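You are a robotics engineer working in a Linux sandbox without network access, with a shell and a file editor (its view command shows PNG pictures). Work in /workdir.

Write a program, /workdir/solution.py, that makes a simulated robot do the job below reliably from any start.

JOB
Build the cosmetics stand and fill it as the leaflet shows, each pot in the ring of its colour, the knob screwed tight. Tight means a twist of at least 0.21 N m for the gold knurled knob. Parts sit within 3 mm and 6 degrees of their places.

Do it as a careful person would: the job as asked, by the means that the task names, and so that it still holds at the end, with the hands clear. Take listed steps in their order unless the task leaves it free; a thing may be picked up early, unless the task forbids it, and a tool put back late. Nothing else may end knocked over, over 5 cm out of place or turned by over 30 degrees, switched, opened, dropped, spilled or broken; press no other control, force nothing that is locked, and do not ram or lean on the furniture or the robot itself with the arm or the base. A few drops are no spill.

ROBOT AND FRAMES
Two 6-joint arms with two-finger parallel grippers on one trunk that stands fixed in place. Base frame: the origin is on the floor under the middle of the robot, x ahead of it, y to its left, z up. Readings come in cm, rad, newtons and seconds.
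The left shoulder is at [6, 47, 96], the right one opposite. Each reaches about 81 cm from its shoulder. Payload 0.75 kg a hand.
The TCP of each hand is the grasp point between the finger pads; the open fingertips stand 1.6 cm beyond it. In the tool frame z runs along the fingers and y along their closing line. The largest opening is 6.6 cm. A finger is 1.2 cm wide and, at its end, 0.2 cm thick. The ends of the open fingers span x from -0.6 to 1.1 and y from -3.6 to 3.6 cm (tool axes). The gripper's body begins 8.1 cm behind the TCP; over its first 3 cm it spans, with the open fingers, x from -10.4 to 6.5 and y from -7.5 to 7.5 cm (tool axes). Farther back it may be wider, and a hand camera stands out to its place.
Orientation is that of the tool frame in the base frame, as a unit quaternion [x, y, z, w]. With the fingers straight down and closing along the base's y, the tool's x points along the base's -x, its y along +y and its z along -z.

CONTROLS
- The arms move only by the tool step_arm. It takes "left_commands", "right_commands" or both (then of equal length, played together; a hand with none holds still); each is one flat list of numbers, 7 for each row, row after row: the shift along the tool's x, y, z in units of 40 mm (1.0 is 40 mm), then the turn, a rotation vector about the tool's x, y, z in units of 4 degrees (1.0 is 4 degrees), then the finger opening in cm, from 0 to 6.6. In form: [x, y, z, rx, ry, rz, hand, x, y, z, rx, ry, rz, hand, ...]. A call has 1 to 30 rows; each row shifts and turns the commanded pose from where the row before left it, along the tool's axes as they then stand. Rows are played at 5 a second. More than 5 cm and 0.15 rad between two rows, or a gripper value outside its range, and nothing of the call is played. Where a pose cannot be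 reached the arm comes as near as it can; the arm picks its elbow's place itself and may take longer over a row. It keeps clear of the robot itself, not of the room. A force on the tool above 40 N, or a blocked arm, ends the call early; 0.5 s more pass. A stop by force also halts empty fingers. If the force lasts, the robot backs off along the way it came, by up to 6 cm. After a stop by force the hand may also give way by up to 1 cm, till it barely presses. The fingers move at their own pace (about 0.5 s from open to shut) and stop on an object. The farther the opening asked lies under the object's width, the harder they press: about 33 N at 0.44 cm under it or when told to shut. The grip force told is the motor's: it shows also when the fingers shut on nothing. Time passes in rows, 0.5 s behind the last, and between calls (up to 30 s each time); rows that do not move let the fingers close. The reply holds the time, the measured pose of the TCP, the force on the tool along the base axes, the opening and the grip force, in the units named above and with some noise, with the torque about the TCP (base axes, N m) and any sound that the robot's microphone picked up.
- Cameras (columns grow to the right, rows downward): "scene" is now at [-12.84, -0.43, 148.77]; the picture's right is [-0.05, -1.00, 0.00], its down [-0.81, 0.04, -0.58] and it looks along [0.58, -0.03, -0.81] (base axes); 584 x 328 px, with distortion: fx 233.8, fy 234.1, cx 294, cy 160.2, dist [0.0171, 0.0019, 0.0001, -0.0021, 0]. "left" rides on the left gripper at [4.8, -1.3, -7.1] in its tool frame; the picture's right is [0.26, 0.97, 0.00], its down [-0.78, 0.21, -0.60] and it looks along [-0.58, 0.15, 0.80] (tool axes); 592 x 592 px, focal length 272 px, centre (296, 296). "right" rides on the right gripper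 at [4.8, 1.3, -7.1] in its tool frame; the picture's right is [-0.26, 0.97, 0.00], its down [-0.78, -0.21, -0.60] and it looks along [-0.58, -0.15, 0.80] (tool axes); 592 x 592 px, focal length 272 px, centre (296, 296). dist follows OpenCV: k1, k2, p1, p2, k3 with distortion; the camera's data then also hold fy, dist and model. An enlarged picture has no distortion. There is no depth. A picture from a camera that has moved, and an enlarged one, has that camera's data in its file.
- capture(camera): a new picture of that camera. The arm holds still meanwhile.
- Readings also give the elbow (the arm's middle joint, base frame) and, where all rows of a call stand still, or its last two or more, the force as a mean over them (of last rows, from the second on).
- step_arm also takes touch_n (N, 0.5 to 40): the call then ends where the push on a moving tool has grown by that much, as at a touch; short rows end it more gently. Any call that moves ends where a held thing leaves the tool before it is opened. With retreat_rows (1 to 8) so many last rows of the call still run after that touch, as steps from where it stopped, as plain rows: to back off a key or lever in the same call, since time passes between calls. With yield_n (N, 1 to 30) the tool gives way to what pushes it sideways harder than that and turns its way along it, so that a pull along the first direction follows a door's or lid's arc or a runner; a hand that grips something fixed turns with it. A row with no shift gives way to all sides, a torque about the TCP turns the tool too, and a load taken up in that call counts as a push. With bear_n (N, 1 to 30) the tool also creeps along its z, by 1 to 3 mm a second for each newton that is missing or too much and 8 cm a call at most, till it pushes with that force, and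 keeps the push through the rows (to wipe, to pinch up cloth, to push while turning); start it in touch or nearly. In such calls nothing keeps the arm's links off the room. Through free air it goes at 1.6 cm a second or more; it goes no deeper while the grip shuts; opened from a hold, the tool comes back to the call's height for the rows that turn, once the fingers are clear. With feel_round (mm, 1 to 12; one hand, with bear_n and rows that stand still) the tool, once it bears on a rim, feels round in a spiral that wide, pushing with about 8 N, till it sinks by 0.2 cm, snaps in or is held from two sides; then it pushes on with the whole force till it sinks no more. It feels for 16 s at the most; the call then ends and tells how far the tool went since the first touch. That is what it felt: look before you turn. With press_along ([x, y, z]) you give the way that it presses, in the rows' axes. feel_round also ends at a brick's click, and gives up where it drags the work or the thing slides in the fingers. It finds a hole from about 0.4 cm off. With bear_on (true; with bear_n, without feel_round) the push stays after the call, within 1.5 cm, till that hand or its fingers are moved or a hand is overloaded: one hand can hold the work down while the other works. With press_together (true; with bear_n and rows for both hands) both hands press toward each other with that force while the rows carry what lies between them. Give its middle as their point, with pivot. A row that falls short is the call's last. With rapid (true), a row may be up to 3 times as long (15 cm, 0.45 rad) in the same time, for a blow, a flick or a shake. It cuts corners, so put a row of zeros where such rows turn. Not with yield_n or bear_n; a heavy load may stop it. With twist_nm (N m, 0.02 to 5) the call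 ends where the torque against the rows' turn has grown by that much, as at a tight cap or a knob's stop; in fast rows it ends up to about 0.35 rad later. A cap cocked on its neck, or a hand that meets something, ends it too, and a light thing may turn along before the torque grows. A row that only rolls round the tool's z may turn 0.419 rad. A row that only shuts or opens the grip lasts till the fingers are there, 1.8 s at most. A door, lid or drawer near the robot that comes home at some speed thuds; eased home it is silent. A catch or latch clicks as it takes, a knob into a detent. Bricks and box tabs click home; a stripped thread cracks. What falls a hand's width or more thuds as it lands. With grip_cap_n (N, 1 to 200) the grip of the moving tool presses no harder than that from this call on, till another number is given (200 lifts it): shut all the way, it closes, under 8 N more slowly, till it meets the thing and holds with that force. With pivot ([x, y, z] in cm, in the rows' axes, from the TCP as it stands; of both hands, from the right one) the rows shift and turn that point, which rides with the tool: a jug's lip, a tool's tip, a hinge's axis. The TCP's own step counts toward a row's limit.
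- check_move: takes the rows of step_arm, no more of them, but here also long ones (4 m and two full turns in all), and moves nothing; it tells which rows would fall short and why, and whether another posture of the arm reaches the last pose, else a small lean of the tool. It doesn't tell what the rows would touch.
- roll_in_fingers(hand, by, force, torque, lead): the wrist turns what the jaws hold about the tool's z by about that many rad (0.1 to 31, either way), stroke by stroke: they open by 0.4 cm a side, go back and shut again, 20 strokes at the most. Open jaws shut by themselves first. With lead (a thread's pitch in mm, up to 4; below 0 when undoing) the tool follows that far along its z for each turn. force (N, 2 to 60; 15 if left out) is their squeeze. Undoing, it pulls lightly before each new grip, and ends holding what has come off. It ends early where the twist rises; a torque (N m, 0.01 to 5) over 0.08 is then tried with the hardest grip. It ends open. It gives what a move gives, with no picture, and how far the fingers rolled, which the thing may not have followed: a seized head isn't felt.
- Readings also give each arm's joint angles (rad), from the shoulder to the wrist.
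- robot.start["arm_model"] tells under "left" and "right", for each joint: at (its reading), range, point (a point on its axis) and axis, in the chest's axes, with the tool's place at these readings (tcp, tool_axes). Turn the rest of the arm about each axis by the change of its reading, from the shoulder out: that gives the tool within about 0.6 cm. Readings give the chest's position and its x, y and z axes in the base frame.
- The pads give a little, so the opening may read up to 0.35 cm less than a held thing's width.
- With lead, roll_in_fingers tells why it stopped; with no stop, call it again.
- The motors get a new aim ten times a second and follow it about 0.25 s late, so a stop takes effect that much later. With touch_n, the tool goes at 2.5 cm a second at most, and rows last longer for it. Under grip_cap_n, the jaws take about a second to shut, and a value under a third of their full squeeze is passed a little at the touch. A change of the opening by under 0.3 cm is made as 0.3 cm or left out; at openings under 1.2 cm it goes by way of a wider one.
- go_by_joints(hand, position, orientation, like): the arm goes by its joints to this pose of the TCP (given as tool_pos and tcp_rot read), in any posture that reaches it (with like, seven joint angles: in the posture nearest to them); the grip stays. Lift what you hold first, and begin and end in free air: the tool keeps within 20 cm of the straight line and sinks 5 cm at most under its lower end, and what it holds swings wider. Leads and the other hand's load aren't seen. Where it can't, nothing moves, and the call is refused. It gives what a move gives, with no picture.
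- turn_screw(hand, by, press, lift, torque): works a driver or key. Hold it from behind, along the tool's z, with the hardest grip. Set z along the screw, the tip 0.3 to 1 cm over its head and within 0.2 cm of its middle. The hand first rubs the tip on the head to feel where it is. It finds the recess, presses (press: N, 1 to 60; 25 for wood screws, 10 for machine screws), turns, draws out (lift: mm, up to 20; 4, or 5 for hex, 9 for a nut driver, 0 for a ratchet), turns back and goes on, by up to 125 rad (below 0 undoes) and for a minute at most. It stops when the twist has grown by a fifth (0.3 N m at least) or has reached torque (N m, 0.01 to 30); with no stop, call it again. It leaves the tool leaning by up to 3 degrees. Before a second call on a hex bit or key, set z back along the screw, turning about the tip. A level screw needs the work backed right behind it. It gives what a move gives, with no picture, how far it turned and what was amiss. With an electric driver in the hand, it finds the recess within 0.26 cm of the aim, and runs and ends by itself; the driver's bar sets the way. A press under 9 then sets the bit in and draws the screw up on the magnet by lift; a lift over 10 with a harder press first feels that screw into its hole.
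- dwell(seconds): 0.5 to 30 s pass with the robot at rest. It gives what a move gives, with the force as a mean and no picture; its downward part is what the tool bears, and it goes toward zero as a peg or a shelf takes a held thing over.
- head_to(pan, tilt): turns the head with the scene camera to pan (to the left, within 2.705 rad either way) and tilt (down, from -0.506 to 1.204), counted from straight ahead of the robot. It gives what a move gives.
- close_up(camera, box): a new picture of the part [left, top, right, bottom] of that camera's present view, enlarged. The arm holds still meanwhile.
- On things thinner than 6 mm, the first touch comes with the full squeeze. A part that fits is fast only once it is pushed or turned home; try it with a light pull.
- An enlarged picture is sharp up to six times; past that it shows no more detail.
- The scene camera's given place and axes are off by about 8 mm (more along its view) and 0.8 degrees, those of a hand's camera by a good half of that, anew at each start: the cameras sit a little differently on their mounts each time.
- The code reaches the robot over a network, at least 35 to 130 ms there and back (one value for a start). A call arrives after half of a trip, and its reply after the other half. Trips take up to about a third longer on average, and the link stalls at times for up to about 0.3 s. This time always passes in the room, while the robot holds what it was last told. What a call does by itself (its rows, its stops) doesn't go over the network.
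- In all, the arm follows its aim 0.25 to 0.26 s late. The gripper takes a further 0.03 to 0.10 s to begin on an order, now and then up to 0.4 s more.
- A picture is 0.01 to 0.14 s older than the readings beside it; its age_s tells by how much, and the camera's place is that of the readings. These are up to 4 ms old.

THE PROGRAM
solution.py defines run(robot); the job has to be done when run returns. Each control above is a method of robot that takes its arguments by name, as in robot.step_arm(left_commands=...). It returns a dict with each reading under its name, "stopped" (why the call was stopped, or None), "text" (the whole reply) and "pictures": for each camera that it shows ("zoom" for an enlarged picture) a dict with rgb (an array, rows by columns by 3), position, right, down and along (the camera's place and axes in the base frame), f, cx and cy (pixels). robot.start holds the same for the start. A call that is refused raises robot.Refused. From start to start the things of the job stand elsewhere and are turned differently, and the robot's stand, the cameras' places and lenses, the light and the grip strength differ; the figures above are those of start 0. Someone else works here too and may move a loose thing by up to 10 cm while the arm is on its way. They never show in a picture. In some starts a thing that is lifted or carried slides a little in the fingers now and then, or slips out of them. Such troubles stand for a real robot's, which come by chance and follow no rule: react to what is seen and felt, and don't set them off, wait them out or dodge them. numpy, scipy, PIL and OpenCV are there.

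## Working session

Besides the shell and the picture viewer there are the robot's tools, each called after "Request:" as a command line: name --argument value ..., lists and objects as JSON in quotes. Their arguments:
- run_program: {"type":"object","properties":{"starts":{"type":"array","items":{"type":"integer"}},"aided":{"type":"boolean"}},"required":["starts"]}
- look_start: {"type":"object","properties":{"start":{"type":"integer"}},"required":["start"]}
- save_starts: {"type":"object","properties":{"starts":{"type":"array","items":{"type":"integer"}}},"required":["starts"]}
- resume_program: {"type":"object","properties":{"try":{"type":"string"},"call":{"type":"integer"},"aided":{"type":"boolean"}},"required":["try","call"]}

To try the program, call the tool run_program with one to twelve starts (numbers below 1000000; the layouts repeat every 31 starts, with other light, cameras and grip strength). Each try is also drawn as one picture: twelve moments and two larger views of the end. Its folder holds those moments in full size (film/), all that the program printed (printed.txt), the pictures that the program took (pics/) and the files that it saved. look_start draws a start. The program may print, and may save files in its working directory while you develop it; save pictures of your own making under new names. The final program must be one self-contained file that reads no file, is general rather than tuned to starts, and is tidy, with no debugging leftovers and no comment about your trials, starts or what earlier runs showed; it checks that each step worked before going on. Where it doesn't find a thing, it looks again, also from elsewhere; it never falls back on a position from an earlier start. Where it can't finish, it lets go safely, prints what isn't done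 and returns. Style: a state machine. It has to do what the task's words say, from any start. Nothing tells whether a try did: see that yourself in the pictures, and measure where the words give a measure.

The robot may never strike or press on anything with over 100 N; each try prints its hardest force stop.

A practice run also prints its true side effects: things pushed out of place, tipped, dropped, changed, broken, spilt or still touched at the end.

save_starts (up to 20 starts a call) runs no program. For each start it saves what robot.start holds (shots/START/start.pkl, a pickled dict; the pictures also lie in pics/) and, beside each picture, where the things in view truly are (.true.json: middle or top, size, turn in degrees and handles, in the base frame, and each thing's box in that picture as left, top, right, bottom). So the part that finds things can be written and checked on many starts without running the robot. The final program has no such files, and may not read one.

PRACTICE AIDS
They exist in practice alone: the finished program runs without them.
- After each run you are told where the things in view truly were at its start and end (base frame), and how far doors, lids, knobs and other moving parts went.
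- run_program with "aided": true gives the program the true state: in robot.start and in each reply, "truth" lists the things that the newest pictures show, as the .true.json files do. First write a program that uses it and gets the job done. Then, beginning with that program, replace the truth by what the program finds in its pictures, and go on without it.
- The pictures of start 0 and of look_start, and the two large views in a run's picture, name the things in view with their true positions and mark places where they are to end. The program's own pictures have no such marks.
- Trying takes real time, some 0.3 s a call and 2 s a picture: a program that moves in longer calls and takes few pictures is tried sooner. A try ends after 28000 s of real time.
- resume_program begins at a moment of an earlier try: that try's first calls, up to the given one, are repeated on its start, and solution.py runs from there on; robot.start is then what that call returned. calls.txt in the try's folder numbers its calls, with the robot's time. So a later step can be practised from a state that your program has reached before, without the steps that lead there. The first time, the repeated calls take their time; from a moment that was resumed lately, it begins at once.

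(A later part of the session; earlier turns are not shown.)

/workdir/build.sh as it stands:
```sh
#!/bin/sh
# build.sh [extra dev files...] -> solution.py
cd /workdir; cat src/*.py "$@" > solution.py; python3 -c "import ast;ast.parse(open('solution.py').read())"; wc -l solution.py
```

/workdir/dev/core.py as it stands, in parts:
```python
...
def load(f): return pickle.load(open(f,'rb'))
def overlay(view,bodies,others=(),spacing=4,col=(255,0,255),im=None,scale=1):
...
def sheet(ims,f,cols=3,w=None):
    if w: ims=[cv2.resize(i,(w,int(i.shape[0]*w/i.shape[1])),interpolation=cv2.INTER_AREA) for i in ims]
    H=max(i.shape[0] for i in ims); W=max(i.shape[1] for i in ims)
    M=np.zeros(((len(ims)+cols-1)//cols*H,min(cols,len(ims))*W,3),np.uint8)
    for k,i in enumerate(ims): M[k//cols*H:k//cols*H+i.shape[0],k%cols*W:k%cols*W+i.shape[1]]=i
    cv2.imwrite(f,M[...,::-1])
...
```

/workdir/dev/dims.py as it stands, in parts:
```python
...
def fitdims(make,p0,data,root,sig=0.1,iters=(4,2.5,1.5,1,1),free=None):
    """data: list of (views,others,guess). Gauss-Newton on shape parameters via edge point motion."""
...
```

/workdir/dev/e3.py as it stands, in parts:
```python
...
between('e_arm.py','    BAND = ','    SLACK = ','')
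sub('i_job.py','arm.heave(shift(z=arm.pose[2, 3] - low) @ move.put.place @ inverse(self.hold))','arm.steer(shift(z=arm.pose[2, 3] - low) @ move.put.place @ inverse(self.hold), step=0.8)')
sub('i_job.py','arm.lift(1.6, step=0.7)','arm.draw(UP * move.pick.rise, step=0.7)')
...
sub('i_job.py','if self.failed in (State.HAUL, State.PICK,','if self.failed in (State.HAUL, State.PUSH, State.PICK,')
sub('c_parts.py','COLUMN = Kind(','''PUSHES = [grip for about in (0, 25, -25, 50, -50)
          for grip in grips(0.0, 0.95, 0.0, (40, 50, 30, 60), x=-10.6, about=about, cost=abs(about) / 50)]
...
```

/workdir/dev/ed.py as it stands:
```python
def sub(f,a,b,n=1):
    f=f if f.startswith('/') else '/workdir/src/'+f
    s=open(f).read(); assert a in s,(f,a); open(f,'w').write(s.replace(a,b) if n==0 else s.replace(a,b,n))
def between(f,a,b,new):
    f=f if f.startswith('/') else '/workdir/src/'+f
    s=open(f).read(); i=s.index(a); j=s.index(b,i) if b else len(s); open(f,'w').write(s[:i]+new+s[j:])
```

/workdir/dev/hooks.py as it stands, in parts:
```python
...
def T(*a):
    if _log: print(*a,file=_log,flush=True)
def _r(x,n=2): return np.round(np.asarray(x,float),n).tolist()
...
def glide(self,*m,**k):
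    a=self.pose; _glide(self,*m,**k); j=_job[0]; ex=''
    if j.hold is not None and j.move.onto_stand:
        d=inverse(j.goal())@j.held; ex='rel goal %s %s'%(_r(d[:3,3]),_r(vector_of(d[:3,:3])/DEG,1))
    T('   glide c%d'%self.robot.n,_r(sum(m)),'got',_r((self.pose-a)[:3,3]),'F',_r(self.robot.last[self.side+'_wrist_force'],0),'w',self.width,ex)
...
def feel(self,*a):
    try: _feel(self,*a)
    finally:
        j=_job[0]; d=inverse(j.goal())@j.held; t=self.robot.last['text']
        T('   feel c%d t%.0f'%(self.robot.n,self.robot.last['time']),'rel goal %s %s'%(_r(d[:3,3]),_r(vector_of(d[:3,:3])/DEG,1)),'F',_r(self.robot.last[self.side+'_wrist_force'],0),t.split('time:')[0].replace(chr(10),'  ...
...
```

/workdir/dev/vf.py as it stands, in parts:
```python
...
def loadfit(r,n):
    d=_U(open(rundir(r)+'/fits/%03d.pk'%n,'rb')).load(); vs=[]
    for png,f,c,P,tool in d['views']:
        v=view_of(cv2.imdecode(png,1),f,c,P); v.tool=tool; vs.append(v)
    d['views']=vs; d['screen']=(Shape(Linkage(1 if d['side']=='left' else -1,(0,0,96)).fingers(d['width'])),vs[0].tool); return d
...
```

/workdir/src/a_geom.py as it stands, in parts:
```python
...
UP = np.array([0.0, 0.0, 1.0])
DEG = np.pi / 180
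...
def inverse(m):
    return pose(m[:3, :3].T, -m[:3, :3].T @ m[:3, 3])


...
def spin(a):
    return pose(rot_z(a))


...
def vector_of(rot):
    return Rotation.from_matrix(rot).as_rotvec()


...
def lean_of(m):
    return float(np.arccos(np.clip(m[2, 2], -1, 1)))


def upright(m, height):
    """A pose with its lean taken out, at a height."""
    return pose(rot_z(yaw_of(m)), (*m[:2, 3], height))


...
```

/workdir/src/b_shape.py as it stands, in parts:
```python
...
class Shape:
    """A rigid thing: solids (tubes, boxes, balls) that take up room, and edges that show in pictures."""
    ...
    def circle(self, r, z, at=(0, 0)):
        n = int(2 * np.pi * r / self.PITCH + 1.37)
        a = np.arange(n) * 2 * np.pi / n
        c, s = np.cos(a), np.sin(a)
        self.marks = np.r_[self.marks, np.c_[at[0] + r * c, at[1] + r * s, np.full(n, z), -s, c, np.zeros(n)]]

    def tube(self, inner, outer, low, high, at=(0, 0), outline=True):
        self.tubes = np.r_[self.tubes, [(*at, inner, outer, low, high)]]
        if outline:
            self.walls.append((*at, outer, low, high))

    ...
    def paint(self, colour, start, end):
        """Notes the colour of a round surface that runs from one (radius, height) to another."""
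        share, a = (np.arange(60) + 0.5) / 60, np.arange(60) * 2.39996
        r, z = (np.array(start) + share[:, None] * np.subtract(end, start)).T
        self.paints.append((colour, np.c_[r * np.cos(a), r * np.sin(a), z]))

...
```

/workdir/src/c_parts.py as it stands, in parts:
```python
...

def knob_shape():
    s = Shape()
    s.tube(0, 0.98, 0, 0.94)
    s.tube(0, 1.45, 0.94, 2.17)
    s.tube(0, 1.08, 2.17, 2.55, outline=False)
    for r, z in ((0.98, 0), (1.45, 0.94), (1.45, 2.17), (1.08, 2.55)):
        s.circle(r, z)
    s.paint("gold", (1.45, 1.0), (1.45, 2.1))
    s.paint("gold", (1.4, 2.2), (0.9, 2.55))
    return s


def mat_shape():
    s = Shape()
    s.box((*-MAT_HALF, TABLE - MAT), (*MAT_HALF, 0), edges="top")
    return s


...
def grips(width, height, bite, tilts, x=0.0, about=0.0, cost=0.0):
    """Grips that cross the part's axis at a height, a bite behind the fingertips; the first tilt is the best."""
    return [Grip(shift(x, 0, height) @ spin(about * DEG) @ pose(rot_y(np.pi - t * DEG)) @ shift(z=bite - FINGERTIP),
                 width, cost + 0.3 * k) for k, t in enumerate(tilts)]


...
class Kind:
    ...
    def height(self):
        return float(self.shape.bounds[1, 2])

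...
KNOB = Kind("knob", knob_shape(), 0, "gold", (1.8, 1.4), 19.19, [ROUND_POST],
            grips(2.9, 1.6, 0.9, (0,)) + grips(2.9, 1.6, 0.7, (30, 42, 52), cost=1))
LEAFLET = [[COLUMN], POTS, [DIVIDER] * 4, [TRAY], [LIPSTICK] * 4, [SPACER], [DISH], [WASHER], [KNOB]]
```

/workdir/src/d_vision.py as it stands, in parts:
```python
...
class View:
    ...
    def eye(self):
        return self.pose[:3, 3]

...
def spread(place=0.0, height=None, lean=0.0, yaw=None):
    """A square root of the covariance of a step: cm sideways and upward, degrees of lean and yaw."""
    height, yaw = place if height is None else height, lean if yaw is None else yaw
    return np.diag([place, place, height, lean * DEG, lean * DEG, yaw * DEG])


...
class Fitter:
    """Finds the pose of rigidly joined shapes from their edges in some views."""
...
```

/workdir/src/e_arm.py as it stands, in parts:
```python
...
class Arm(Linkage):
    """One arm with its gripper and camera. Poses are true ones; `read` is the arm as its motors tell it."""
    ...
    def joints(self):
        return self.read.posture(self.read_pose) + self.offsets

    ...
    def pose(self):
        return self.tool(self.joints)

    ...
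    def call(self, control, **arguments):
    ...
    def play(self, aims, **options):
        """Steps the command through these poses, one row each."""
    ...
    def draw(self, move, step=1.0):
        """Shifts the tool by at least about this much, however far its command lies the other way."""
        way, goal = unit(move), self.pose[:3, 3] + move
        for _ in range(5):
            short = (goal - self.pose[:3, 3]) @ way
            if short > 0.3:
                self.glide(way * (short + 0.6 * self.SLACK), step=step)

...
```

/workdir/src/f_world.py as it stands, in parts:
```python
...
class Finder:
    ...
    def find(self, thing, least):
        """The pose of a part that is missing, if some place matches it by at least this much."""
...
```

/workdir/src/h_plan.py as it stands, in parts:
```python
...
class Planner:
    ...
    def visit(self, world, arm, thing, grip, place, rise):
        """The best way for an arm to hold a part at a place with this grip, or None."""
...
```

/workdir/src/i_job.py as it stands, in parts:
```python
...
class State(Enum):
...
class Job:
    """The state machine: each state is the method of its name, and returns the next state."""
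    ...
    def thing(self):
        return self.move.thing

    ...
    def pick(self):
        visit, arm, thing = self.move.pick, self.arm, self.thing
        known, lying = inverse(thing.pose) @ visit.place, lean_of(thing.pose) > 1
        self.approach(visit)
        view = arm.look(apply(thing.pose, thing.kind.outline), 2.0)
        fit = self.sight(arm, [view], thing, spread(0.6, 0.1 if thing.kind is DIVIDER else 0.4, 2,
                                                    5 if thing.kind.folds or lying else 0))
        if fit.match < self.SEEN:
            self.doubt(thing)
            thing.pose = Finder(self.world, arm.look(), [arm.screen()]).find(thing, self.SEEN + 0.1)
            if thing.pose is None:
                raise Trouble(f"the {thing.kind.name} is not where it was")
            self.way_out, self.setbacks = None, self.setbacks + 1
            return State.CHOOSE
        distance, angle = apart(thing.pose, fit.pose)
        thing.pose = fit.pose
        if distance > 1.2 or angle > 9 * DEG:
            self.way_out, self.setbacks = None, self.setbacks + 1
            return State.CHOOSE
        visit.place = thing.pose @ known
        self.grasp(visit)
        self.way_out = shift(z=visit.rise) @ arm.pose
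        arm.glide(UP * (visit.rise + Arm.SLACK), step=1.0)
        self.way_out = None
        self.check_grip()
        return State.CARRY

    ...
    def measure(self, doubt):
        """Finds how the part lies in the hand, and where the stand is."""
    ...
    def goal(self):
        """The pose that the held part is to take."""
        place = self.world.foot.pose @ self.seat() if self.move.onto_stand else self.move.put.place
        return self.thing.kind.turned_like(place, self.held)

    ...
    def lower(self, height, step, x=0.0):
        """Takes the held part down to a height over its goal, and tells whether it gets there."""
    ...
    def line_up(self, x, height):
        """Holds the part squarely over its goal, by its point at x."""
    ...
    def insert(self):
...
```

```bash
cd /workdir; cat dev/dims.py; cat dev/d5.py; cat dev/vf.py; cat dev/ed.py; cat dev/tr.sh; tail -40 runs/031_start0/trace.txt
```

```text
from vf import *
def fitdims(make,p0,data,root,sig=0.1,iters=(4,2.5,1.5,1,1),free=None):
    """data: list of (views,others,guess). Gauss-Newton on shape parameters via edge point motion."""
    p=np.array(p0,float); poses=[g for _,_,g in data]; n=len(p); k=root.shape[1]
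    for width in iters:
        rows=[];rhs=[];ws=[]
        sh=make(*p); dsh=[make(*(p+0.004*np.eye(n)[i])) for i in range(n)]
        for j,(views,others,g) in enumerate(data):
            for v in views:
                P=poses[j]; pts,tan=visible_edges(v,[(sh,P)],others,4)
                if not len(pts): continue
                pix,nor,mot=image_motion(v,pts,tan,P[:3,3]); o,w=v.crossings(pix,nor,int(2*width+2))
                pull=w/(1+(o/width)**2)**2; b=pull.argmax(1); ii=np.arange(len(b))
                J=np.zeros((len(pts),n+k*len(data))); Jp=(mot*nor[...,None]).sum(1); J[:,n+k*j:n+k*j+k]=Jp@root
                eye=apply(inverse(P),v.eye); loc=apply(inverse(P),pts); tl=tan@P[:3,:3]
                from scipy.spatial import cKDTree
                for i in range(n):
                    E=dsh[i].edges(eye); _,ix=cKDTree(np.c_[E[:,:3],0.2*np.abs(E[:,3:])]).query(np.c_[loc,0.2*np.abs(tl)]); d=E[ix,:3]-loc; t=(E[ix,3:]+tl)/2; t/=np.linalg.norm(t,axis=1,keepdims=True)+1e-9
                    d-=t*(d*t).sum(1,keepdims=True); J[:,i]=(Jp[:,:3]*(d@P[:3,:3].T)).sum(1)/0.004*sig
                rows.append(J); rhs.append(o[ii,b]); ws.append(pull[ii,b]/(2.5*width)**2)
        J=np.concatenate(rows); r=np.concatenate(rhs); w=np.concatenate(ws)
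        z0=np.r_[(p-p0)/sig,np.concatenate([np.linalg.lstsq(root,step_between(g,P,g[:3,3]),rcond=None)[0] for (_,_,g),P in zip(data,poses)])]
        A=J.T@(J*w[:,None])+np.eye(J.shape[1]); dz=np.linalg.solve(A,J.T@(w*r)-z0)
        p=p+dz[:n]*sig; poses=[nudged(P,root@dz[n+k*j:n+k*j+k],P[:3,3]) for j,P in enumerate(poses)]
    print('p',p.round(3),'sd',(np.sqrt(np.diag(np.linalg.inv(A)))[:n]*sig).round(3))
    return p,poses
from dims import *
class Comp:
    def __init__(s,bodies): s.b=bodies; s.bounds=np.array([[-10,-10,0],[10,10,21.]])
    def edges(s,eye):
        o=[]
        for sh,m in s.b:
            e=sh.edges(apply(inverse(m),eye)); o.append(np.c_[apply(m,e[:,:3]),e[:,3:]@m[:3,:3].T])
        return np.concatenate(o)
    def hides(s,p,eye,skin=0.02): return hidden(p,eye,s.b,skin)
D=[loadfit('024',n) for n in (7,10)]
D0=[loadfit('024',2),loadfit('023',5),loadfit('023',31),loadfit('022',10)]
rest=[(s,m) for s,m in D[0]['bodies'] if s is not DISH.shape and s is not FOOT.shape]
low=foot_shape(); low.marks=low.marks[low.marks[:,2]<11]; low.walls=[w for w in low.walls if w[-1]<11]
def mk(washer):
  def make(ro,ri,rim,under,hr,hub,plate,top,ch,pr,tr,wz,dx,dy):
    s=Shape(); s.tube(0.47,ro-.4,0,plate-.05,outline=False); s.tube(ri,ro,under,rim)
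    for r,z in((ro,rim),(ri,rim),(ro,under),(hr,hub),(hr,plate)): s.circle(r,z)
    s.tube(.47,hr,plate,hub)
    p=Shape(); p.tube(0,pr,18.6,top-ch); p.circle(pr,top-ch); p.circle(tr,top); p.tube(0,tr,top-ch,top,outline=False)
    b=rest+[(low,np.eye(4)),(s,shift(dx,dy,17.19)),(p,np.eye(4))]
    return Comp(b)
  return make
W=WASHER.shape
data=[(d['views'],d['others']+[d['screen']]+[(W,d['pose']@shift(z=18.75))],upright(d['pose'],75)) for d in D]+[(d['views'],d['others']+[d['screen']],upright(d['pose'],75)) for d in D0]
p0=[5.37,5.1,1.3,.39,1.32,1.5,.3,20.6,.15,.395,.3,18.7,0,0]
p,poses=fitdims(mk(0),p0,data,spread(.3,.1,.2,2),iters=(5,4,3,2,1.5,1,1))
for P,(_,_,g) in zip(poses,data): print(P[:3,3].round(2),(P-g)[:3,3].round(2),round(lean_of(P)/DEG,2))
"""vf.py RUN fit numbers... -> v/a.png overlays ('raw' flag: no overlay)"""
import sys,os,glob; sys.path.insert(0,'/workdir/dev')
import core; from core import *
exec(open('/workdir/dev/hooks.py').read().split('_log=open')[0])
def rundir(r): return glob.glob('/workdir/runs/%s*'%r)[0]
def loadfit(r,n):
    d=_U(open(rundir(r)+'/fits/%03d.pk'%n,'rb')).load(); vs=[]
    for png,f,c,P,tool in d['views']:
        v=view_of(cv2.imdecode(png,1),f,c,P); v.tool=tool; vs.append(v)
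    d['views']=vs; d['screen']=(Shape(Linkage(1 if d['side']=='left' else -1,(0,0,96)).fingers(d['width'])),vs[0].tool); return d
def loadsnap(f):
    u=_U(open(f,'rb')); u.robot=None; return u.load()
import json
def loadpic(f):
    j=json.load(open(f[:-4]+'.json')); j['rgb']=cv2.imread(f)[...,::-1].copy(); return j
def overviews(r):
    fs=sorted(glob.glob(rundir(r)+'/pics/*_zoom.png'),key=lambda f:int(os.path.basename(f).split('_')[0])); out=[]; cur=[]
    for f in fs:
        j=json.load(open(f[:-4]+'.json'))
        if j['position'][2]>140:
            cur.append(f)
            if len(cur)==6: out.append(cur); cur=[]
    return out
def overview(fs,corr):
    v=View(stitched([loadpic(f) for f in fs])); v.pose=corr@v.pose; return v
if __name__=='__main__':
    ims=[]; args=sys.argv[2:]; raw='raw' in args; last='z' in args; g=[float(a[1:]) for a in args if a[0]=='g']
    for n in map(int,[a for a in args if a.isdigit()]):
        d=loadfit(sys.argv[1],n)
        for v in d['views'][-1:] if last else d['views']:
            im=(255*(v.rgb/255.)**(g[0] if g else .6)).astype(np.uint8)
            if not raw: im=overlay(v,[(s,d['pose']@m) for s,m in d['bodies']],d['others']+[d['screen']],7,im=im)
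            ims.append(label(im,'%d %s %.2f'%(n,d['name'],d['match'] or 0)))
    sheet(ims,'/workdir/v/a.png',3 if len(ims)>4 or len(ims)==3 else 2,w=520 if len(ims)>4 else None)
def sub(f,a,b,n=1):
    f=f if f.startswith('/') else '/workdir/src/'+f
    s=open(f).read(); assert a in s,(f,a); open(f,'w').write(s.replace(a,b) if n==0 else s.replace(a,b,n))
def between(f,a,b,new):
    f=f if f.startswith('/') else '/workdir/src/'+f
    s=open(f).read(); i=s.index(a); j=s.index(b,i) if b else len(s); open(f,'w').write(s[:i]+new+s[j:])
#!/bin/sh
# tr.sh RUN [pattern]: short trace
f=$(ls -d /workdir/runs/$1*/trace.txt | head -1); grep -E "${2:-^PICK|^HAUL|^PUSH|TROUBLE|^END|^REPLAN|^SEARCH}" $f | cut -c1-170
   glide c874 [-0.15, 2.09, 0.0] got [-1.48, 0.89, -0.44] F [14.0, -16.0, -3.0] w 0.0 
   glide c875 [-0.08, 1.11, 0.0] got [-0.34, 0.81, -0.0] F [13.0, -15.0, -4.0] w 0.0 
   glide c876 [-0.38, 4.85, 5.84] got [-0.05, 5.15, 5.32] F [11.0, -12.0, -7.0] w 0.0 
   fit002 foot m0.80 n165 moved [0.06, 0.9, -0.02] [-0.0, -0.0, -2.6] doubt mm [0.47, 1.2, 0.7]
SURVEY c877 t1226 real130 
CHOOSE c884 t1231 real135 
PICK c884 t1231 real136 ASIDE knob r30 cost 2.5 from [38.1, 10.2, 75.0] lean 0
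   fit003 knob m0.72 n322 moved [-0.11, -0.21, 0.29] [-0.1, 0.0, -0.0] doubt mm [0.13, 0.17, 0.23]
   settle True rounds 4 miss [0.01, 0.02, 0.06] [-0.2, 0.6, 0.0]
   glide c891 [0.65, 1.11, -2.2] got [0.7, 1.35, -1.56] F [-7.0, -15.0, 4.0] w 4.5 
   glide c892 [0.09, 0.02, -1.16] got [-0.03, -0.02, -1.2] F [-6.0, -12.0, 4.0] w 4.5 
   glide c893 [0.2, 0.17, -0.22] got [0.15, 0.27, -0.27] F [-7.0, -14.0, 4.0] w 4.5 
   grip 0.0 -> 2.82 32.9 tool moved [0.07, 0.06, 0.04]
   glide c895 [0.0, 0.0, 5.0] got [-0.27, -0.5, 2.68] F [3.0, 5.0, -8.0] w 2.82 
CARRY c895 t1252 real153 
SET_DOWN c896 t1259 real161 
   fit004 knob m0.69 n412 moved [-0.03, 0.06, -0.17] [0.6, 0.3, 0.0] doubt mm [0.08, 0.11, 0.07]
   settle True rounds 2 miss [0.03, 0.08, -0.13] [0.3, 0.0, -0.2]
   glide c901 [0.0, 0.0, -0.97] got [-0.06, -0.04, -0.71] F [-12.0, -1.0, 8.0] w 2.82 
   glide c902 [0.0, 0.0, -0.26] got [0.01, -0.0, -0.01] F [-13.0, -2.0, 11.0] w 2.82 
RELEASE c902 t1266 real171 
   grip 4.5 -> 4.53 0.1 tool moved [-0.15, 0.0, -0.47]
   glide c904 [2.47, -2.47, 6.76] got [1.97, -1.89, 5.21] F [2.0, 1.0, -6.0] w 4.53 
   fit005 knob m0.75 n399 moved [-0.17, -0.11, 0.27] [-0.1, -0.0, 0.0] doubt mm [0.13, 0.15, 0.17]
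SURVEY c906 t1269 real175 
CHOOSE c913 t1275 real182 
PICK c913 t1275 real182 knob r0 cost 0.1 from [52.0, -36.0, 75.3] lean 0
   fit006 knob m0.69 n319 moved [-0.28, 0.2, 0.19] [-0.2, 0.6, -0.0] doubt mm [0.08, 0.06, 0.32]
   settle True rounds 2 miss [0.0, -0.01, 0.13] [-0.2, -0.3, -0.1]
   glide c918 [-0.0, 0.01, -2.47] got [0.05, 0.0, -2.33] F [0.0, 0.0, 4.0] w 4.53 
   glide c919 [-0.05, 0.01, -0.74] got [-0.05, -0.03, -0.7] F [3.0, -0.0, 5.0] w 4.53 
   glide c920 [-0.01, 0.03, -0.34] got [-0.01, 0.01, -0.34] F [1.0, 0.0, 3.0] w 4.53 
   grip 0.0 -> 2.82 32.6 tool moved [0.0, -0.01, -0.03]
   glide c922 [0.0, 0.0, 5.0] got [-0.76, -0.09, 3.35] F [2.0, -0.0, -8.0] w 2.82 rel goal [-0.11, -17.52, -15.38] [-0.4, 2.8, 0.0]
CARRY c922 t1291 real198 
INSERT c923 t1294 real201 
   fit007 knob m0.67 n447 moved [0.01, 0.01, -0.16] [0.5, -0.9, -0.0] doubt mm [0.08, 0.05, 0.1]
   fit008 foot m0.71 n1385 moved [-0.08, 0.09, 0.04] [-0.2, 0.2, -0.8] doubt mm [0.14, 0.19, 0.16]
SCREW c925 t1294 real204 
END c925 t1294 real204
```

```bash
cd /workdir; python3 - <<'E'
import json,glob
for f in sorted(glob.glob('shots/*/pics/*.true.json'))[:60]:
    d=json.load(open(f))
    for t in (d if isinstance(d,list) else d.get('things',[])):
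        if 'knob' in json.dumps(t): print(f,t); break
E
ls runs/031_start0; tail -30 runs/031_start0/printed.txt
```

```text
calls.txt
film
film.png
fits
pics
printed.txt
snap
solution.py
trace.txt
not done: 1 x knob
```

```bash
cd /workdir/dev; cat > d6.py <<'E'
from dims import *
D=[loadfit('031',n) for n in (3,5,6)]
H=[loadfit('031',n) for n in (4,7)]
def make(rn,hn,r,h,rt,ht):
    s=Shape(); s.tube(0,rn,0,hn); s.tube(0,r,hn,h); s.tube(0,rt,h,ht,outline=False)
    for a,z in((rn,0),(r,hn),(r,h),(rt,ht)): s.circle(a,z)
    return s
for p0 in ([.98,.94,1.45,2.17,1.08,2.55],[1,.96,1.48,2.22,1.1,2.6],[1,1,1.5,2.25,1.12,2.62]):
    data=[(d['views'],d['others']+[d['screen']],upright(d['pose'],75)) for d in D]
    p,poses=fitdims(make,p0,data,spread(.4,.01,.2,0)[:,:5],iters=(8,6,5,4,3,2,1.5,1,1))
    for P,d in zip(poses,D): print(P[:3,3].round(2),(P-d['pose'])[:3,3].round(2),round(lean_of(P)/DEG,2))
ims=[]
for P,d in zip(poses,D):
    v=d['views'][-1]; im=(255*(v.rgb/255.)**.6).astype(np.uint8)
    ims.append(im); ims.append(overlay(v,[(make(*p),P)],d['others']+[d['screen']],9,im=im.copy()))
sheet(ims[0::2]+ims[1::2],'/workdir/v/a.png',3,w=600)
E
python3 d6.py
```

```text
p [1.072 0.841 1.483 2.144 1.094 2.716] sd [0.027 0.041 0.005 0.038 0.004 0.033]
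[38.01 10.08 75.  ] [ 0.07  0.11 -0.29] 0.08
[ 51.91 -35.92  75.  ] [-0.09  0.12 -0.27] 0.04
[ 51.82 -35.84  75.  ] [ 0.11  0.02 -0.45] 0.04
p [1.079 0.844 1.483 2.252 1.094 2.716] sd [0.026 0.04  0.005 0.035 0.004 0.032]
[38.01 10.08 75.  ] [ 0.07  0.11 -0.29] 0.08
[ 51.91 -35.93  75.  ] [-0.09  0.12 -0.27] 0.04
[ 51.82 -35.84  75.  ] [ 0.11  0.01 -0.45] 0.06
p [1.077 0.859 1.481 2.31  1.094 2.721] sd [0.027 0.04  0.005 0.034 0.004 0.032]
[38.01 10.08 75.  ] [ 0.07  0.1  -0.29] 0.1
[ 51.92 -35.93  75.  ] [-0.08  0.11 -0.27] 0.06
[ 51.82 -35.84  75.  ] [ 0.11  0.02 -0.45] 0.05
```

View /workdir/v/a.png

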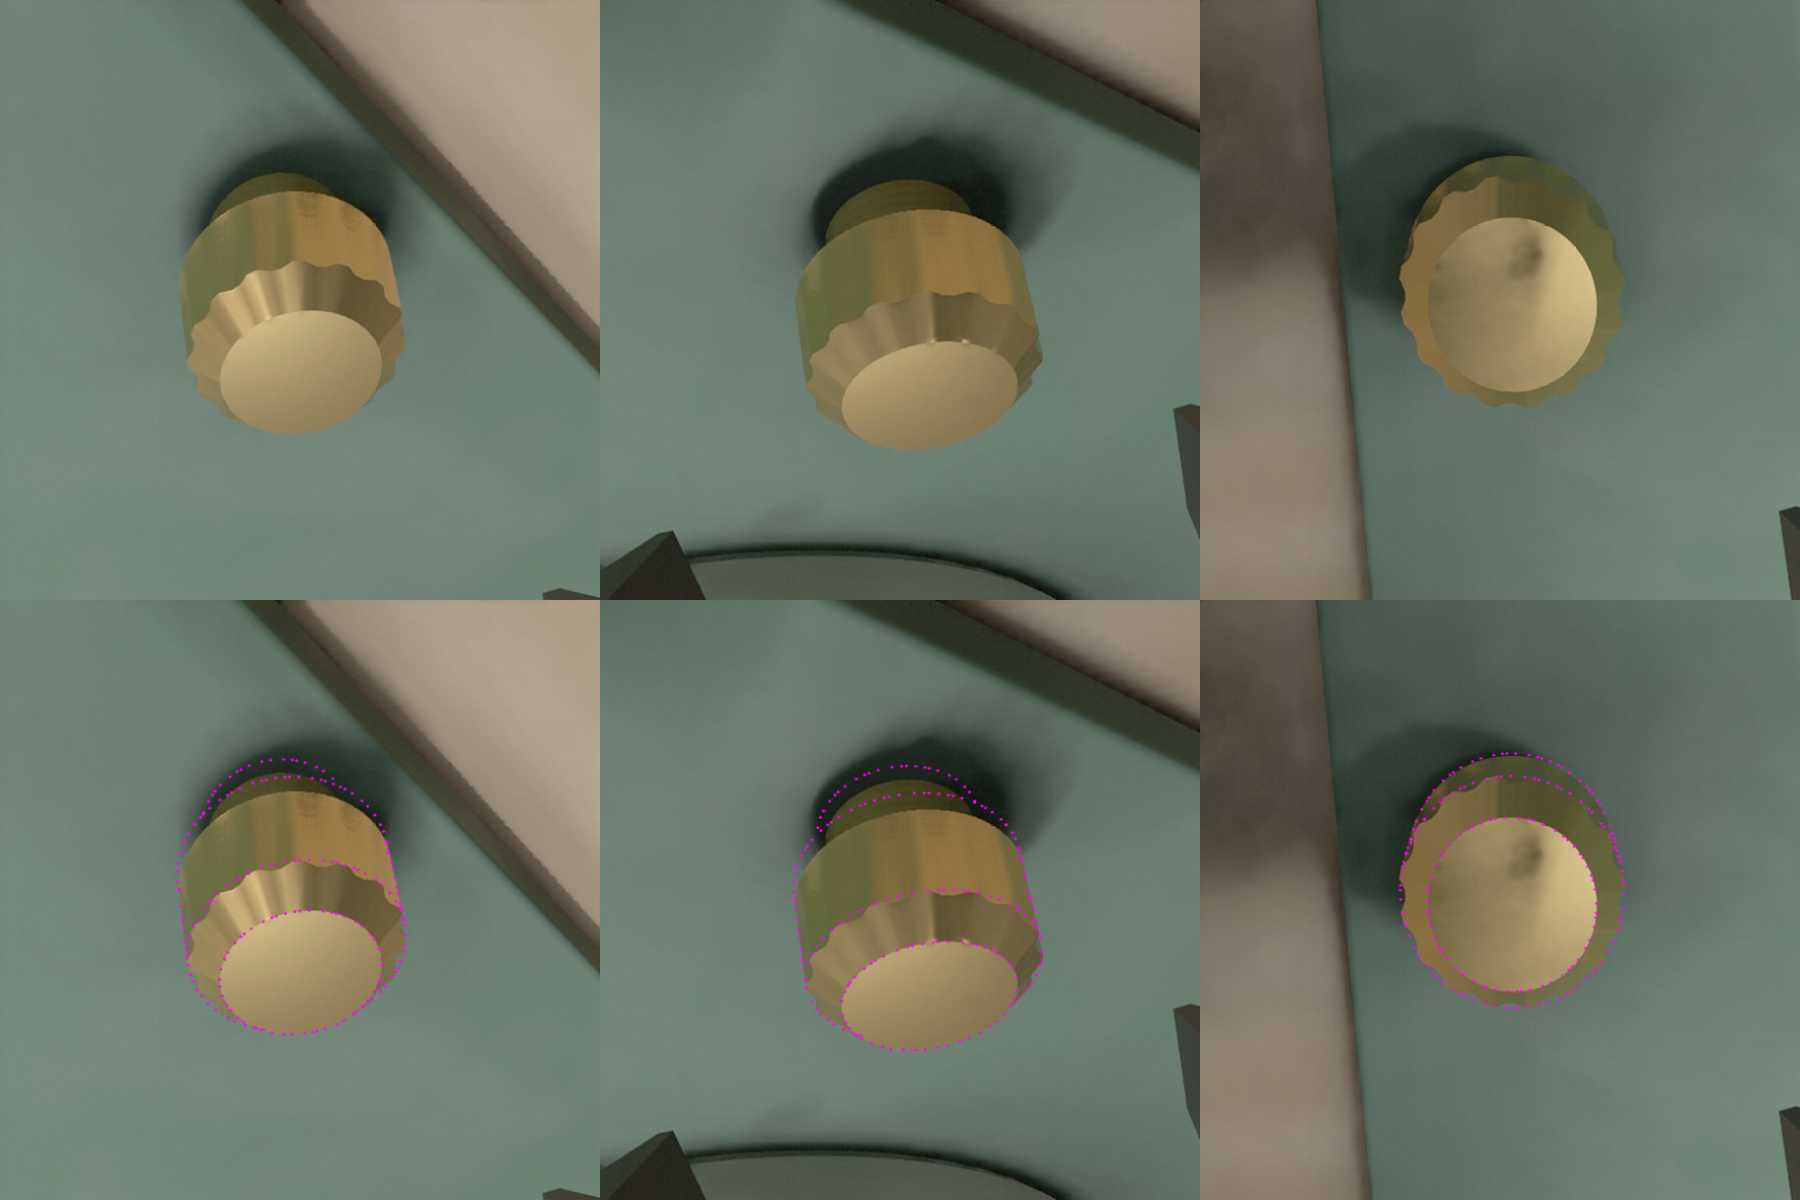

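```bash
cd /workdir/dev; cat > d6.py <<'E'
from dims import *
D=[loadfit('031',n) for n in (3,5,6)]
H=[loadfit('031',n) for n in (4,7)]
def make(rn,hn,r,h,rt,ht):
    s=Shape(); s.tube(0,rn,0,hn); s.tube(0,r,hn,h); s.tube(0,rt,h,ht,outline=False)
    for a,z in((rn,0),(r,hn),(r,h),(rt,ht)): s.circle(a,z)
    return s
for k in (1.0,1.015,1.025,1.035):
  p0=np.array([.98,.94,1.45,2.17,1.08,2.55])*k
  out=[]
  for d in D+H:
    f=Fitter(d['views'],[(make(*p0),np.eye(4))],d['others']+[d['screen']],UP*1.3).find(d['pose'],spread(.4,.4,1,0)); out.append(f)
  print(k,[ (round(f.pose[2,3]-(75 if i<3 else d['before'][2,3]),2),round(f.match,2)) for i,(f,d) in enumerate(zip(out,D+H))])
  if k==1.025: poses=[upright(f.pose,75) for f in out[:3]]; P0=p0
data=[(d['views'],d['others']+[d['screen']],P) for d,P in zip(D,poses)]
p,poses=fitdims(make,P0,data,spread(.2,.02,.2,0)[:,:5],iters=(2,1.5,1.5,1,1))
ims=[]
for P,d in zip(poses,D):
    v=d['views'][-1]; im=(255*(v.rgb/255.)**.6).astype(np.uint8)
    ims.append(overlay(v,[(make(*p),P)],d['others']+[d['screen']],9,im=im.copy()))
sheet(ims,'/workdir/v/a.png',3,w=500)
E
python3 d6.py
```

```text
1.0 [(np.float64(0.29), 0.73), (np.float64(0.27), 0.75), (np.float64(0.45), 0.69), (np.float64(-0.17), 0.69), (np.float64(-0.16), 0.67)]
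1.015 [(np.float64(0.09), 0.72), (np.float64(0.11), 0.76), (np.float64(0.2), 0.69), (np.float64(-0.26), 0.69), (np.float64(-0.3), 0.66)]
1.025 [(np.float64(-0.04), 0.73), (np.float64(0.01), 0.76), (np.float64(0.04), 0.7), (np.float64(-0.32), 0.69), (np.float64(-0.4), 0.66)]
1.035 [(np.float64(-0.17), 0.72), (np.float64(-0.09), 0.76), (np.float64(-0.13), 0.69), (np.float64(-0.38), 0.69), (np.float64(-0.49), 0.66)]
p [1.004 0.99  1.501 2.211 1.105 2.612] sd [0.014 0.018 0.003 0.016 0.003 0.015]
```

View /workdir/v/a.png

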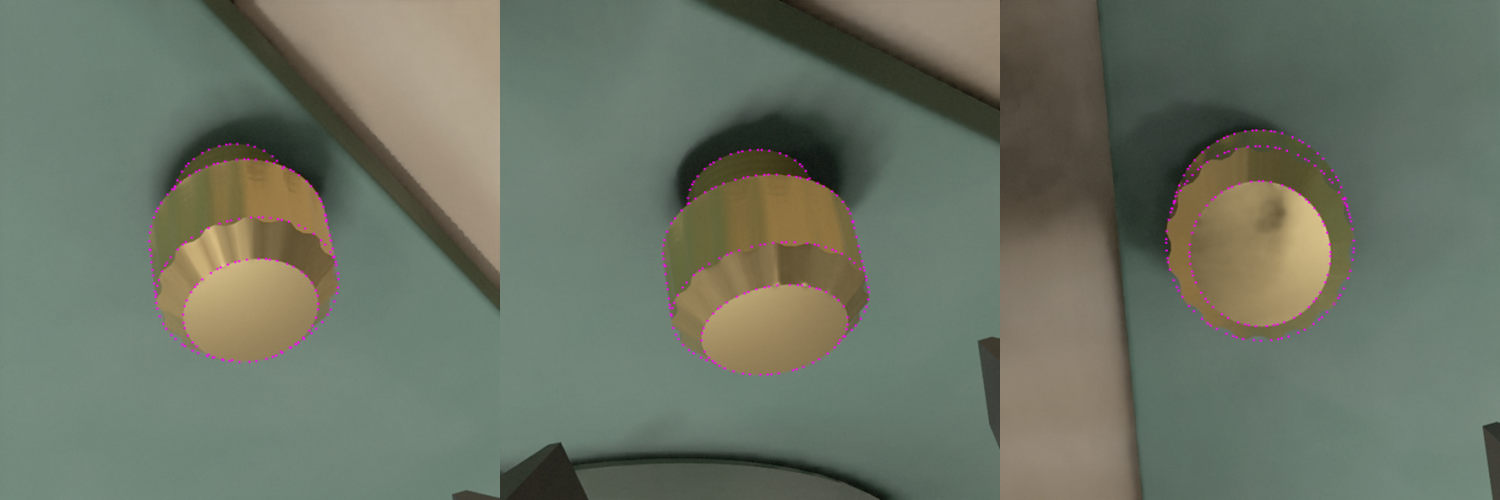

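```bash
cd /workdir; python3 - <<'E'
import sys; sys.path.insert(0,'dev')
from ed import *
between('c_parts.py','def knob_shape','def mat_shape','''def knob_shape():
    s = Shape()
    s.tube(0, 1.0, 0, 1.0)
    s.tube(0, 1.5, 1.0, 2.2)
    s.tube(0, 1.1, 2.2, 2.6, outline=False)
    for r, z in ((1.0, 0), (1.5, 1.0), (1.5, 2.2), (1.1, 2.6)):
        s.circle(r, z)
    s.paint("gold", (1.5, 1.05), (1.5, 2.15))
    s.paint("gold", (1.45, 2.25), (0.9, 2.6))
    return s


''')
sub('c_parts.py','grips(2.9, 1.6, 0.9, (0,)) + grips(2.9, 1.6, 0.7,','grips(3.0, 1.6, 0.9, (0,)) + grips(3.0, 1.6, 0.7,')
sub('i_job.py','arm.glide(UP * (visit.rise + Arm.SLACK), step=1.0)','arm.draw(UP * visit.rise)')
E
cat > dev/x1.py <<'E'

def _show(self,tag):
    r=self.robot.last; d=inverse(self.goal())@self.held
    T(tag,'c%d t%.0f'%(self.robot.n,r['time']),'rel',_r(d[:3,3]),_r(vector_of(d[:3,:3])/DEG,1),'F',_r(r[self.arm.side+'_wrist_force'],0),'M',_r(r[self.arm.side+'_wrist_torque']),'w',self.arm.width,'q5',_r(self.arm.joints[5]),'|',r['stopped'],'|',r['text'].split('time:')[0].replace(chr(10),' ')[:500],'|',r['text'].split(chr(10))[-1][:400])
def _screw(self):
    arm,top=self.arm,KNOB.depth
    self.line_up(0,top+0.7); _show(self,'lined')
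    ok=self.lower(top-0.5,0.3); _show(self,'lowered %s'%ok)
    self.measure(0.1); _show(self,'measured')
    arm.feel(3,6); _show(self,'felt')
    self.measure(0.1); _show(self,'measured')
    try: arm.play([arm.aim@spin(0.25*k) for k in range(1,9)],bear_n=4,twist_nm=0.3)
    except Trouble as e: T(e)
    _show(self,'turned'); print(self.robot.last['text'])
    self.measure(0.1); _show(self,'measured')
    return None
Job.screw=_screw
E
cat > dev/opt.py <<'E'
OPT=dict(resume='/workdir/runs/031_start0/snap/0913_PICK.pk',stop=lambda j,s: s is State.RECOVER)
E
./build.sh dev/hooks.py dev/x1.py
```

```text
2495 solution.py
```

Request:
resume_program --try "031_start0" --call 913

```text
start 0: the program ran to its end; ended at 1326 s after 27 calls; force stops 0; side effects: tiers knob is still touched; picture: runs/032_start0/film.png
truly, at the start (base frame, cm): cream stand foot middle [53.0, 0.8, 85.3], turned -90.0 degrees; grooved cream column middle [33.5, -10.9, 77.5], turned -56.0 degrees; small green pot middle [42.1, -43.9, 76.1], turned -174.0 degrees; pink divider middle [60.0, -14.2, 78.0], turned 0.0 degrees; red lipstick middle [34.4, -23.0, 77.6], turned -51.0 degrees; small blue pot middle [39.8, -32.1, 77.1], turned -166.0 degrees; pink divider middle [60.0, -18.2, 78.0], turned 0.0 degrees; red lipstick middle [53.4, -21.6, 78.6], turned 158.0 degrees; small yellow pot middle [37.0, 1.3, 77.1], turned 24.0 degrees; pink divider middle [60.0, -22.2, 78.0], turned 0.0 degrees; red lipstick middle [62.3, -41.4, 77.6], turned 100.0 degrees; small purple pot middle [50.0, -28.5, 77.1], turned -101.0 degrees; pink divider middle [60.0, -26.2, 78.0], turned 0.0 degrees; red lipstick middle [42.0, -21.3, 78.6], turned -35.0 degrees; cream lipstick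 tray middle [64.0, 33.4, 76.3], turned 35.0 degrees; gold spacer middle [53.3, -11.7, 78.3], turned -80.0 degrees
truly, at the end (base frame, cm): cream stand foot middle [45.3, -18.8, 85.3], turned 31.0 degrees; small green pot middle [46.6, -13.2, 78.1], turned -64.0 degrees; pink divider middle [42.5, -14.1, 79.0], turned -57.0 degrees; red lipstick middle [46.5, -13.9, 87.1], turned 52.0 degrees; small blue pot middle [39.7, -17.5, 78.1], turned -105.0 degrees; pink divider middle [40.6, -21.6, 79.0], turned 32.0 degrees; small yellow pot middle [43.9, -24.3, 78.1], turned 159.0 degrees; red lipstick middle [40.5, -17.6, 87.1], turned 176.0 degrees; pink divider middle [49.8, -16.1, 79.0], turned -148.0 degrees; red lipstick middle [44.2, -23.6, 87.1], turned 132.0 degrees; cream lipstick tray middle [45.3, -18.8, 84.3], turned 32.0 degrees; pink top dish middle [45.3, -18.8, 93.0], turned -152.0 degrees; white knob washer middle [45.4, -18.8, 94.0], turned -58.0 degrees; gold knurled knob middle [45.3, -18.8, 96.2], turned 135.0 degrees; green parts board middle [51.5, 0.8, 75.2], turned -90.0 degrees; small yellow t-shirt middle [54.1, 0.7, 70.3], its own corners (two of the hem, then the upper outer ends) [[31.0, 17.4, 70.3], [31.0, -15.9, 70.3], [65.6, -24.5, 70.4], [65.6, 26.0, 70.4]], the middle of its top edge [74.4, 0.7, 70.3], 100% lying open
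time: 1325.5
left_tool_pos: [24.09, 39.28, 109.84]
left_tcp_rot: [0.001, 1.0, 0.004, 0.016]
left_wrist_force: [0.5, 0.1, 1.1]
left_wrist_torque: [-0.02, 0.01, -0.01]
left_gripper_width: 0.0
left_grip_force: 25.8
left_joint angles: [0.422, -0.543, 0.0, 1.946, -0.021, 1.714, 0.417]
left_elbow: [-3.5, 51.29, 124.8]
right_tool_pos: [45.37, -18.67, 97.0]
right_tcp_rot: [0.665, 0.747, -0.004, 0.026]
right_wrist_force: [5.1, 1.7, 14.0]
right_wrist_torque: [-0.1, 0.47, 0.0]
right_gripper_width: 2.76
right_grip_force: 29.6
right_joint angles: [0.644, 0.459, 0.0, 1.222, -0.051, 1.457, 2.105]
right_elbow: [20.89, -35.79, 120.32]
right joints allow a turn about the tool's z of: [0.873, -5.061]
chest position: [-0.03, -0.0, 96.0]
chest axes: [[1.0, 0.0, 0.0002], [0.0, 1.0, 0.0], [-0.0002, 0.0, 1.0]]
head pan, tilt: [0.0, 0.902]
stops so far: 1, the hardest at 40 N
not done: 1 x knob
```

```bash
cd /workdir; cat runs/032_start0/trace.txt | cut -c1-700
```

```text
resumed /workdir/runs/031_start0/snap/0913_PICK.pk time 1275.6
PICK c913 t1276 real169 knob r0 cost 0.1 from [52.0, -36.0, 75.3] lean 0
   fit001 knob m0.70 n320 moved [-0.07, 0.18, -0.21] [-0.3, 0.1, 0.0] doubt mm [0.08, 0.06, 0.3]
   settle True rounds 2 miss [0.01, -0.09, -0.02] [0.0, -0.1, -0.1]
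   glide c918 [-0.01, 0.08, -2.62] got [0.13, 0.12, -2.61] F [1.0, -0.0, 4.0] w 4.5 
   glide c919 [-0.13, -0.04, -0.62] got [-0.14, -0.05, -0.57] F [2.0, 0.0, 3.0] w 4.5 
   glide c920 [0.0, 0.01, -0.35] got [-0.02, 0.01, -0.39] F [2.0, 0.0, 4.0] w 4.5 
   grip 0.0 -> 2.85 32.8 tool moved [-0.01, -0.0, -0.04]
   glide c922 [0.0, 0.0, 4.6] got [-0.79, -0.09, 2.99] F [2.0, 0.0, -7.0] w 2.82 rel goal [0.21, -17.57, -16.14] [-0.6, 2.2, -0.0]
   glide c923 [0.0, 0.0, 1.61] got [0.05, 0.02, 1.61] F [1.0, 0.0, -8.0] w 2.82 rel goal [0.24, -17.56, -14.54] [-0.5, 2.2, 0.0]
CARRY c923 t1290 real184 
INSERT c924 t1293 real187 
   fit002 knob m0.69 n475 moved [0.06, 0.01, 0.02] [0.6, -0.6, -0.0] doubt mm [0.07, 0.04, 0.09]
   fit003 foot m0.70 n1363 moved [-0.07, 0.07, 0.05] [-0.3, 0.2, -0.8] doubt mm [0.14, 0.18, 0.14]
   settle True rounds 3 miss [0.01, -0.03, -0.03] [0.0, -0.1, 0.2]
   fit004 knob m0.65 n475 moved [-0.0, -0.0, 0.0] [0.0, 0.1, -0.0] doubt mm [0.07, 0.04, 0.09]
   fit005 foot m0.76 n1281 moved [0.01, -0.02, -0.0] [-0.0, 0.0, -0.1] doubt mm [0.13, 0.17, 0.15]
lined c931 t1300 rel [-0.01, 0.02, 2.09] [0.1, -0.1, 0.0] F [0.0, 2.0, 3.0] M [-0.13, 0.27, -0.01] w 2.82 q5 0.04 | None |  | stops so far: 1, the hardest at 40 N
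   glide c932 [0.0, 0.0, -1.25] got [0.04, -0.03, -1.1] F [1.0, 0.0, 4.0] w 2.82 rel goal [0.02, -0.03, 0.99] [0.0, -0.3, 0.0]
lowered True c932 t1303 rel [0.02, -0.03, 0.99] [0.0, -0.3, 0.0] F [1.0, 0.0, 4.0] M [-0.28, 0.18, 0.01] w 2.82 q5 0.05 | None |  | stops so far: 1, the hardest at 40 N
   fit006 knob m0.63 n495 moved [0.0, 0.0, 0.01] [-1.5, 2.8, -0.0] doubt mm [0.07, 0.04, 0.09]
   fit007 foot m0.77 n1281 moved [0.01, 0.03, -0.01] [-0.0, -0.0, 0.0] doubt mm [0.11, 0.15, 0.07]
measured c934 t1303 rel [-0.04, -0.01, 0.94] [0.4, 2.9, 0.0] F [1.0, 0.0, 4.0] M [-0.28, 0.18, 0.01] w 2.82 q5 0.04 | None |  | stops so far: 1, the hardest at 40 N
   feel c935 t1322 rel goal [-0.43, 0.06, 0.63] [0.3, 2.1, -0.0] F [-6.0, -8.0, 4.0]  | stops so far: 1, the hardest at 40 N
felt c935 t1322 rel [-0.43, 0.06, 0.63] [0.3, 2.1, -0.0] F [-6.0, -8.0, 4.0] M [0.1, -0.25, 0.06] w 2.76 q5 0.09 | None |  | stops so far: 1, the hardest at 40 N
   fit008 knob m0.69 n459 moved [-0.06, -0.04, 0.1] [1.0, -1.9, 0.0] doubt mm [0.07, 0.04, 0.09]
   fit009 foot m0.77 n1324 moved [-0.37, -0.1, -0.01] [0.0, -0.0, -0.3] doubt mm [0.11, 0.15, 0.06]
measured c937 t1322 rel [-0.08, -0.02, 0.72] [0.0, 0.1, -0.0] F [-6.0, -8.0, 4.0] M [0.1, -0.25, 0.06] w 2.76 q5 0.09 | None |  | stops so far: 1, the hardest at 40 N
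turned c938 t1326 rel [-0.02, -0.04, 0.66] [1.1, 0.0, 0.0] F [5.0, 2.0, 14.0] M [-0.1, 0.47, 0.0] w 2.76 q5 2.07 | None |  | stops so far: 1, the hardest at 40 N
   fit010 knob m0.70 n454 moved [0.0, 0.0, 0.02] [0.1, 0.8, 0.0] doubt mm [0.04, 0.07, 0.09]
   fit011 foot m0.77 n1306 moved [0.01, 0.04, -0.03] [0.1, 0.0, 0.2] doubt mm [0.15, 0.1, 0.06]
measured c940 t1326 rel [0.03, -0.04, 0.71] [0.3, 0.2, -0.0] F [5.0, 2.0, 14.0] M [-0.1, 0.47, 0.0] w 2.76 q5 2.07 | None |  | stops so far: 1, the hardest at 40 N
END c940 t1326 real288
```

```bash
cd /workdir; ls runs/032_start0/snap; python3 - <<'E'
s=open('dev/x1.py').read()
i=s.index("    self.measure(0.1); _show(self,'measured')\n    arm.feel"); j=s.index("    return None\nJob")
s=s[:i]+'''    try: arm.play([arm.aim@spin(0.25*k) for k in range(1,5)],bear_n=4,twist_nm=0.3)
    except Trouble as e: T(e)
    _show(self,'turned')
    self.measure(0.1); _show(self,'measured')
    for k in range(5):
        r=arm.call('roll_in_fingers',hand=arm.side,by=12.6,torque=0.3,lead=1.25); arm.aim=arm.read_pose
        _show(self,'rolled'); print(r['text']); print({k:v for k,v in r.items() if k not in('text','pictures') and not k.startswith(('left_','right_'))})
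        self.hold=inverse(arm.pose)@self.thing.pose
        self.measure(0.2); _show(self,'measured')
        if self.height()<0.1 and k>1: break
'''+s[j:]
open('dev/x1.py','w').write(s)
E
cat > dev/opt.py <<'E'
OPT=dict(resume='/workdir/runs/032_start0/snap/0924_INSERT.pk',stop=lambda j,s: s is State.RECOVER)
E
./build.sh dev/hooks.py dev/x1.py
```

```text
0913_PICK.pk
0923_CARRY.pk
0924_INSERT.pk
2498 solution.py
```

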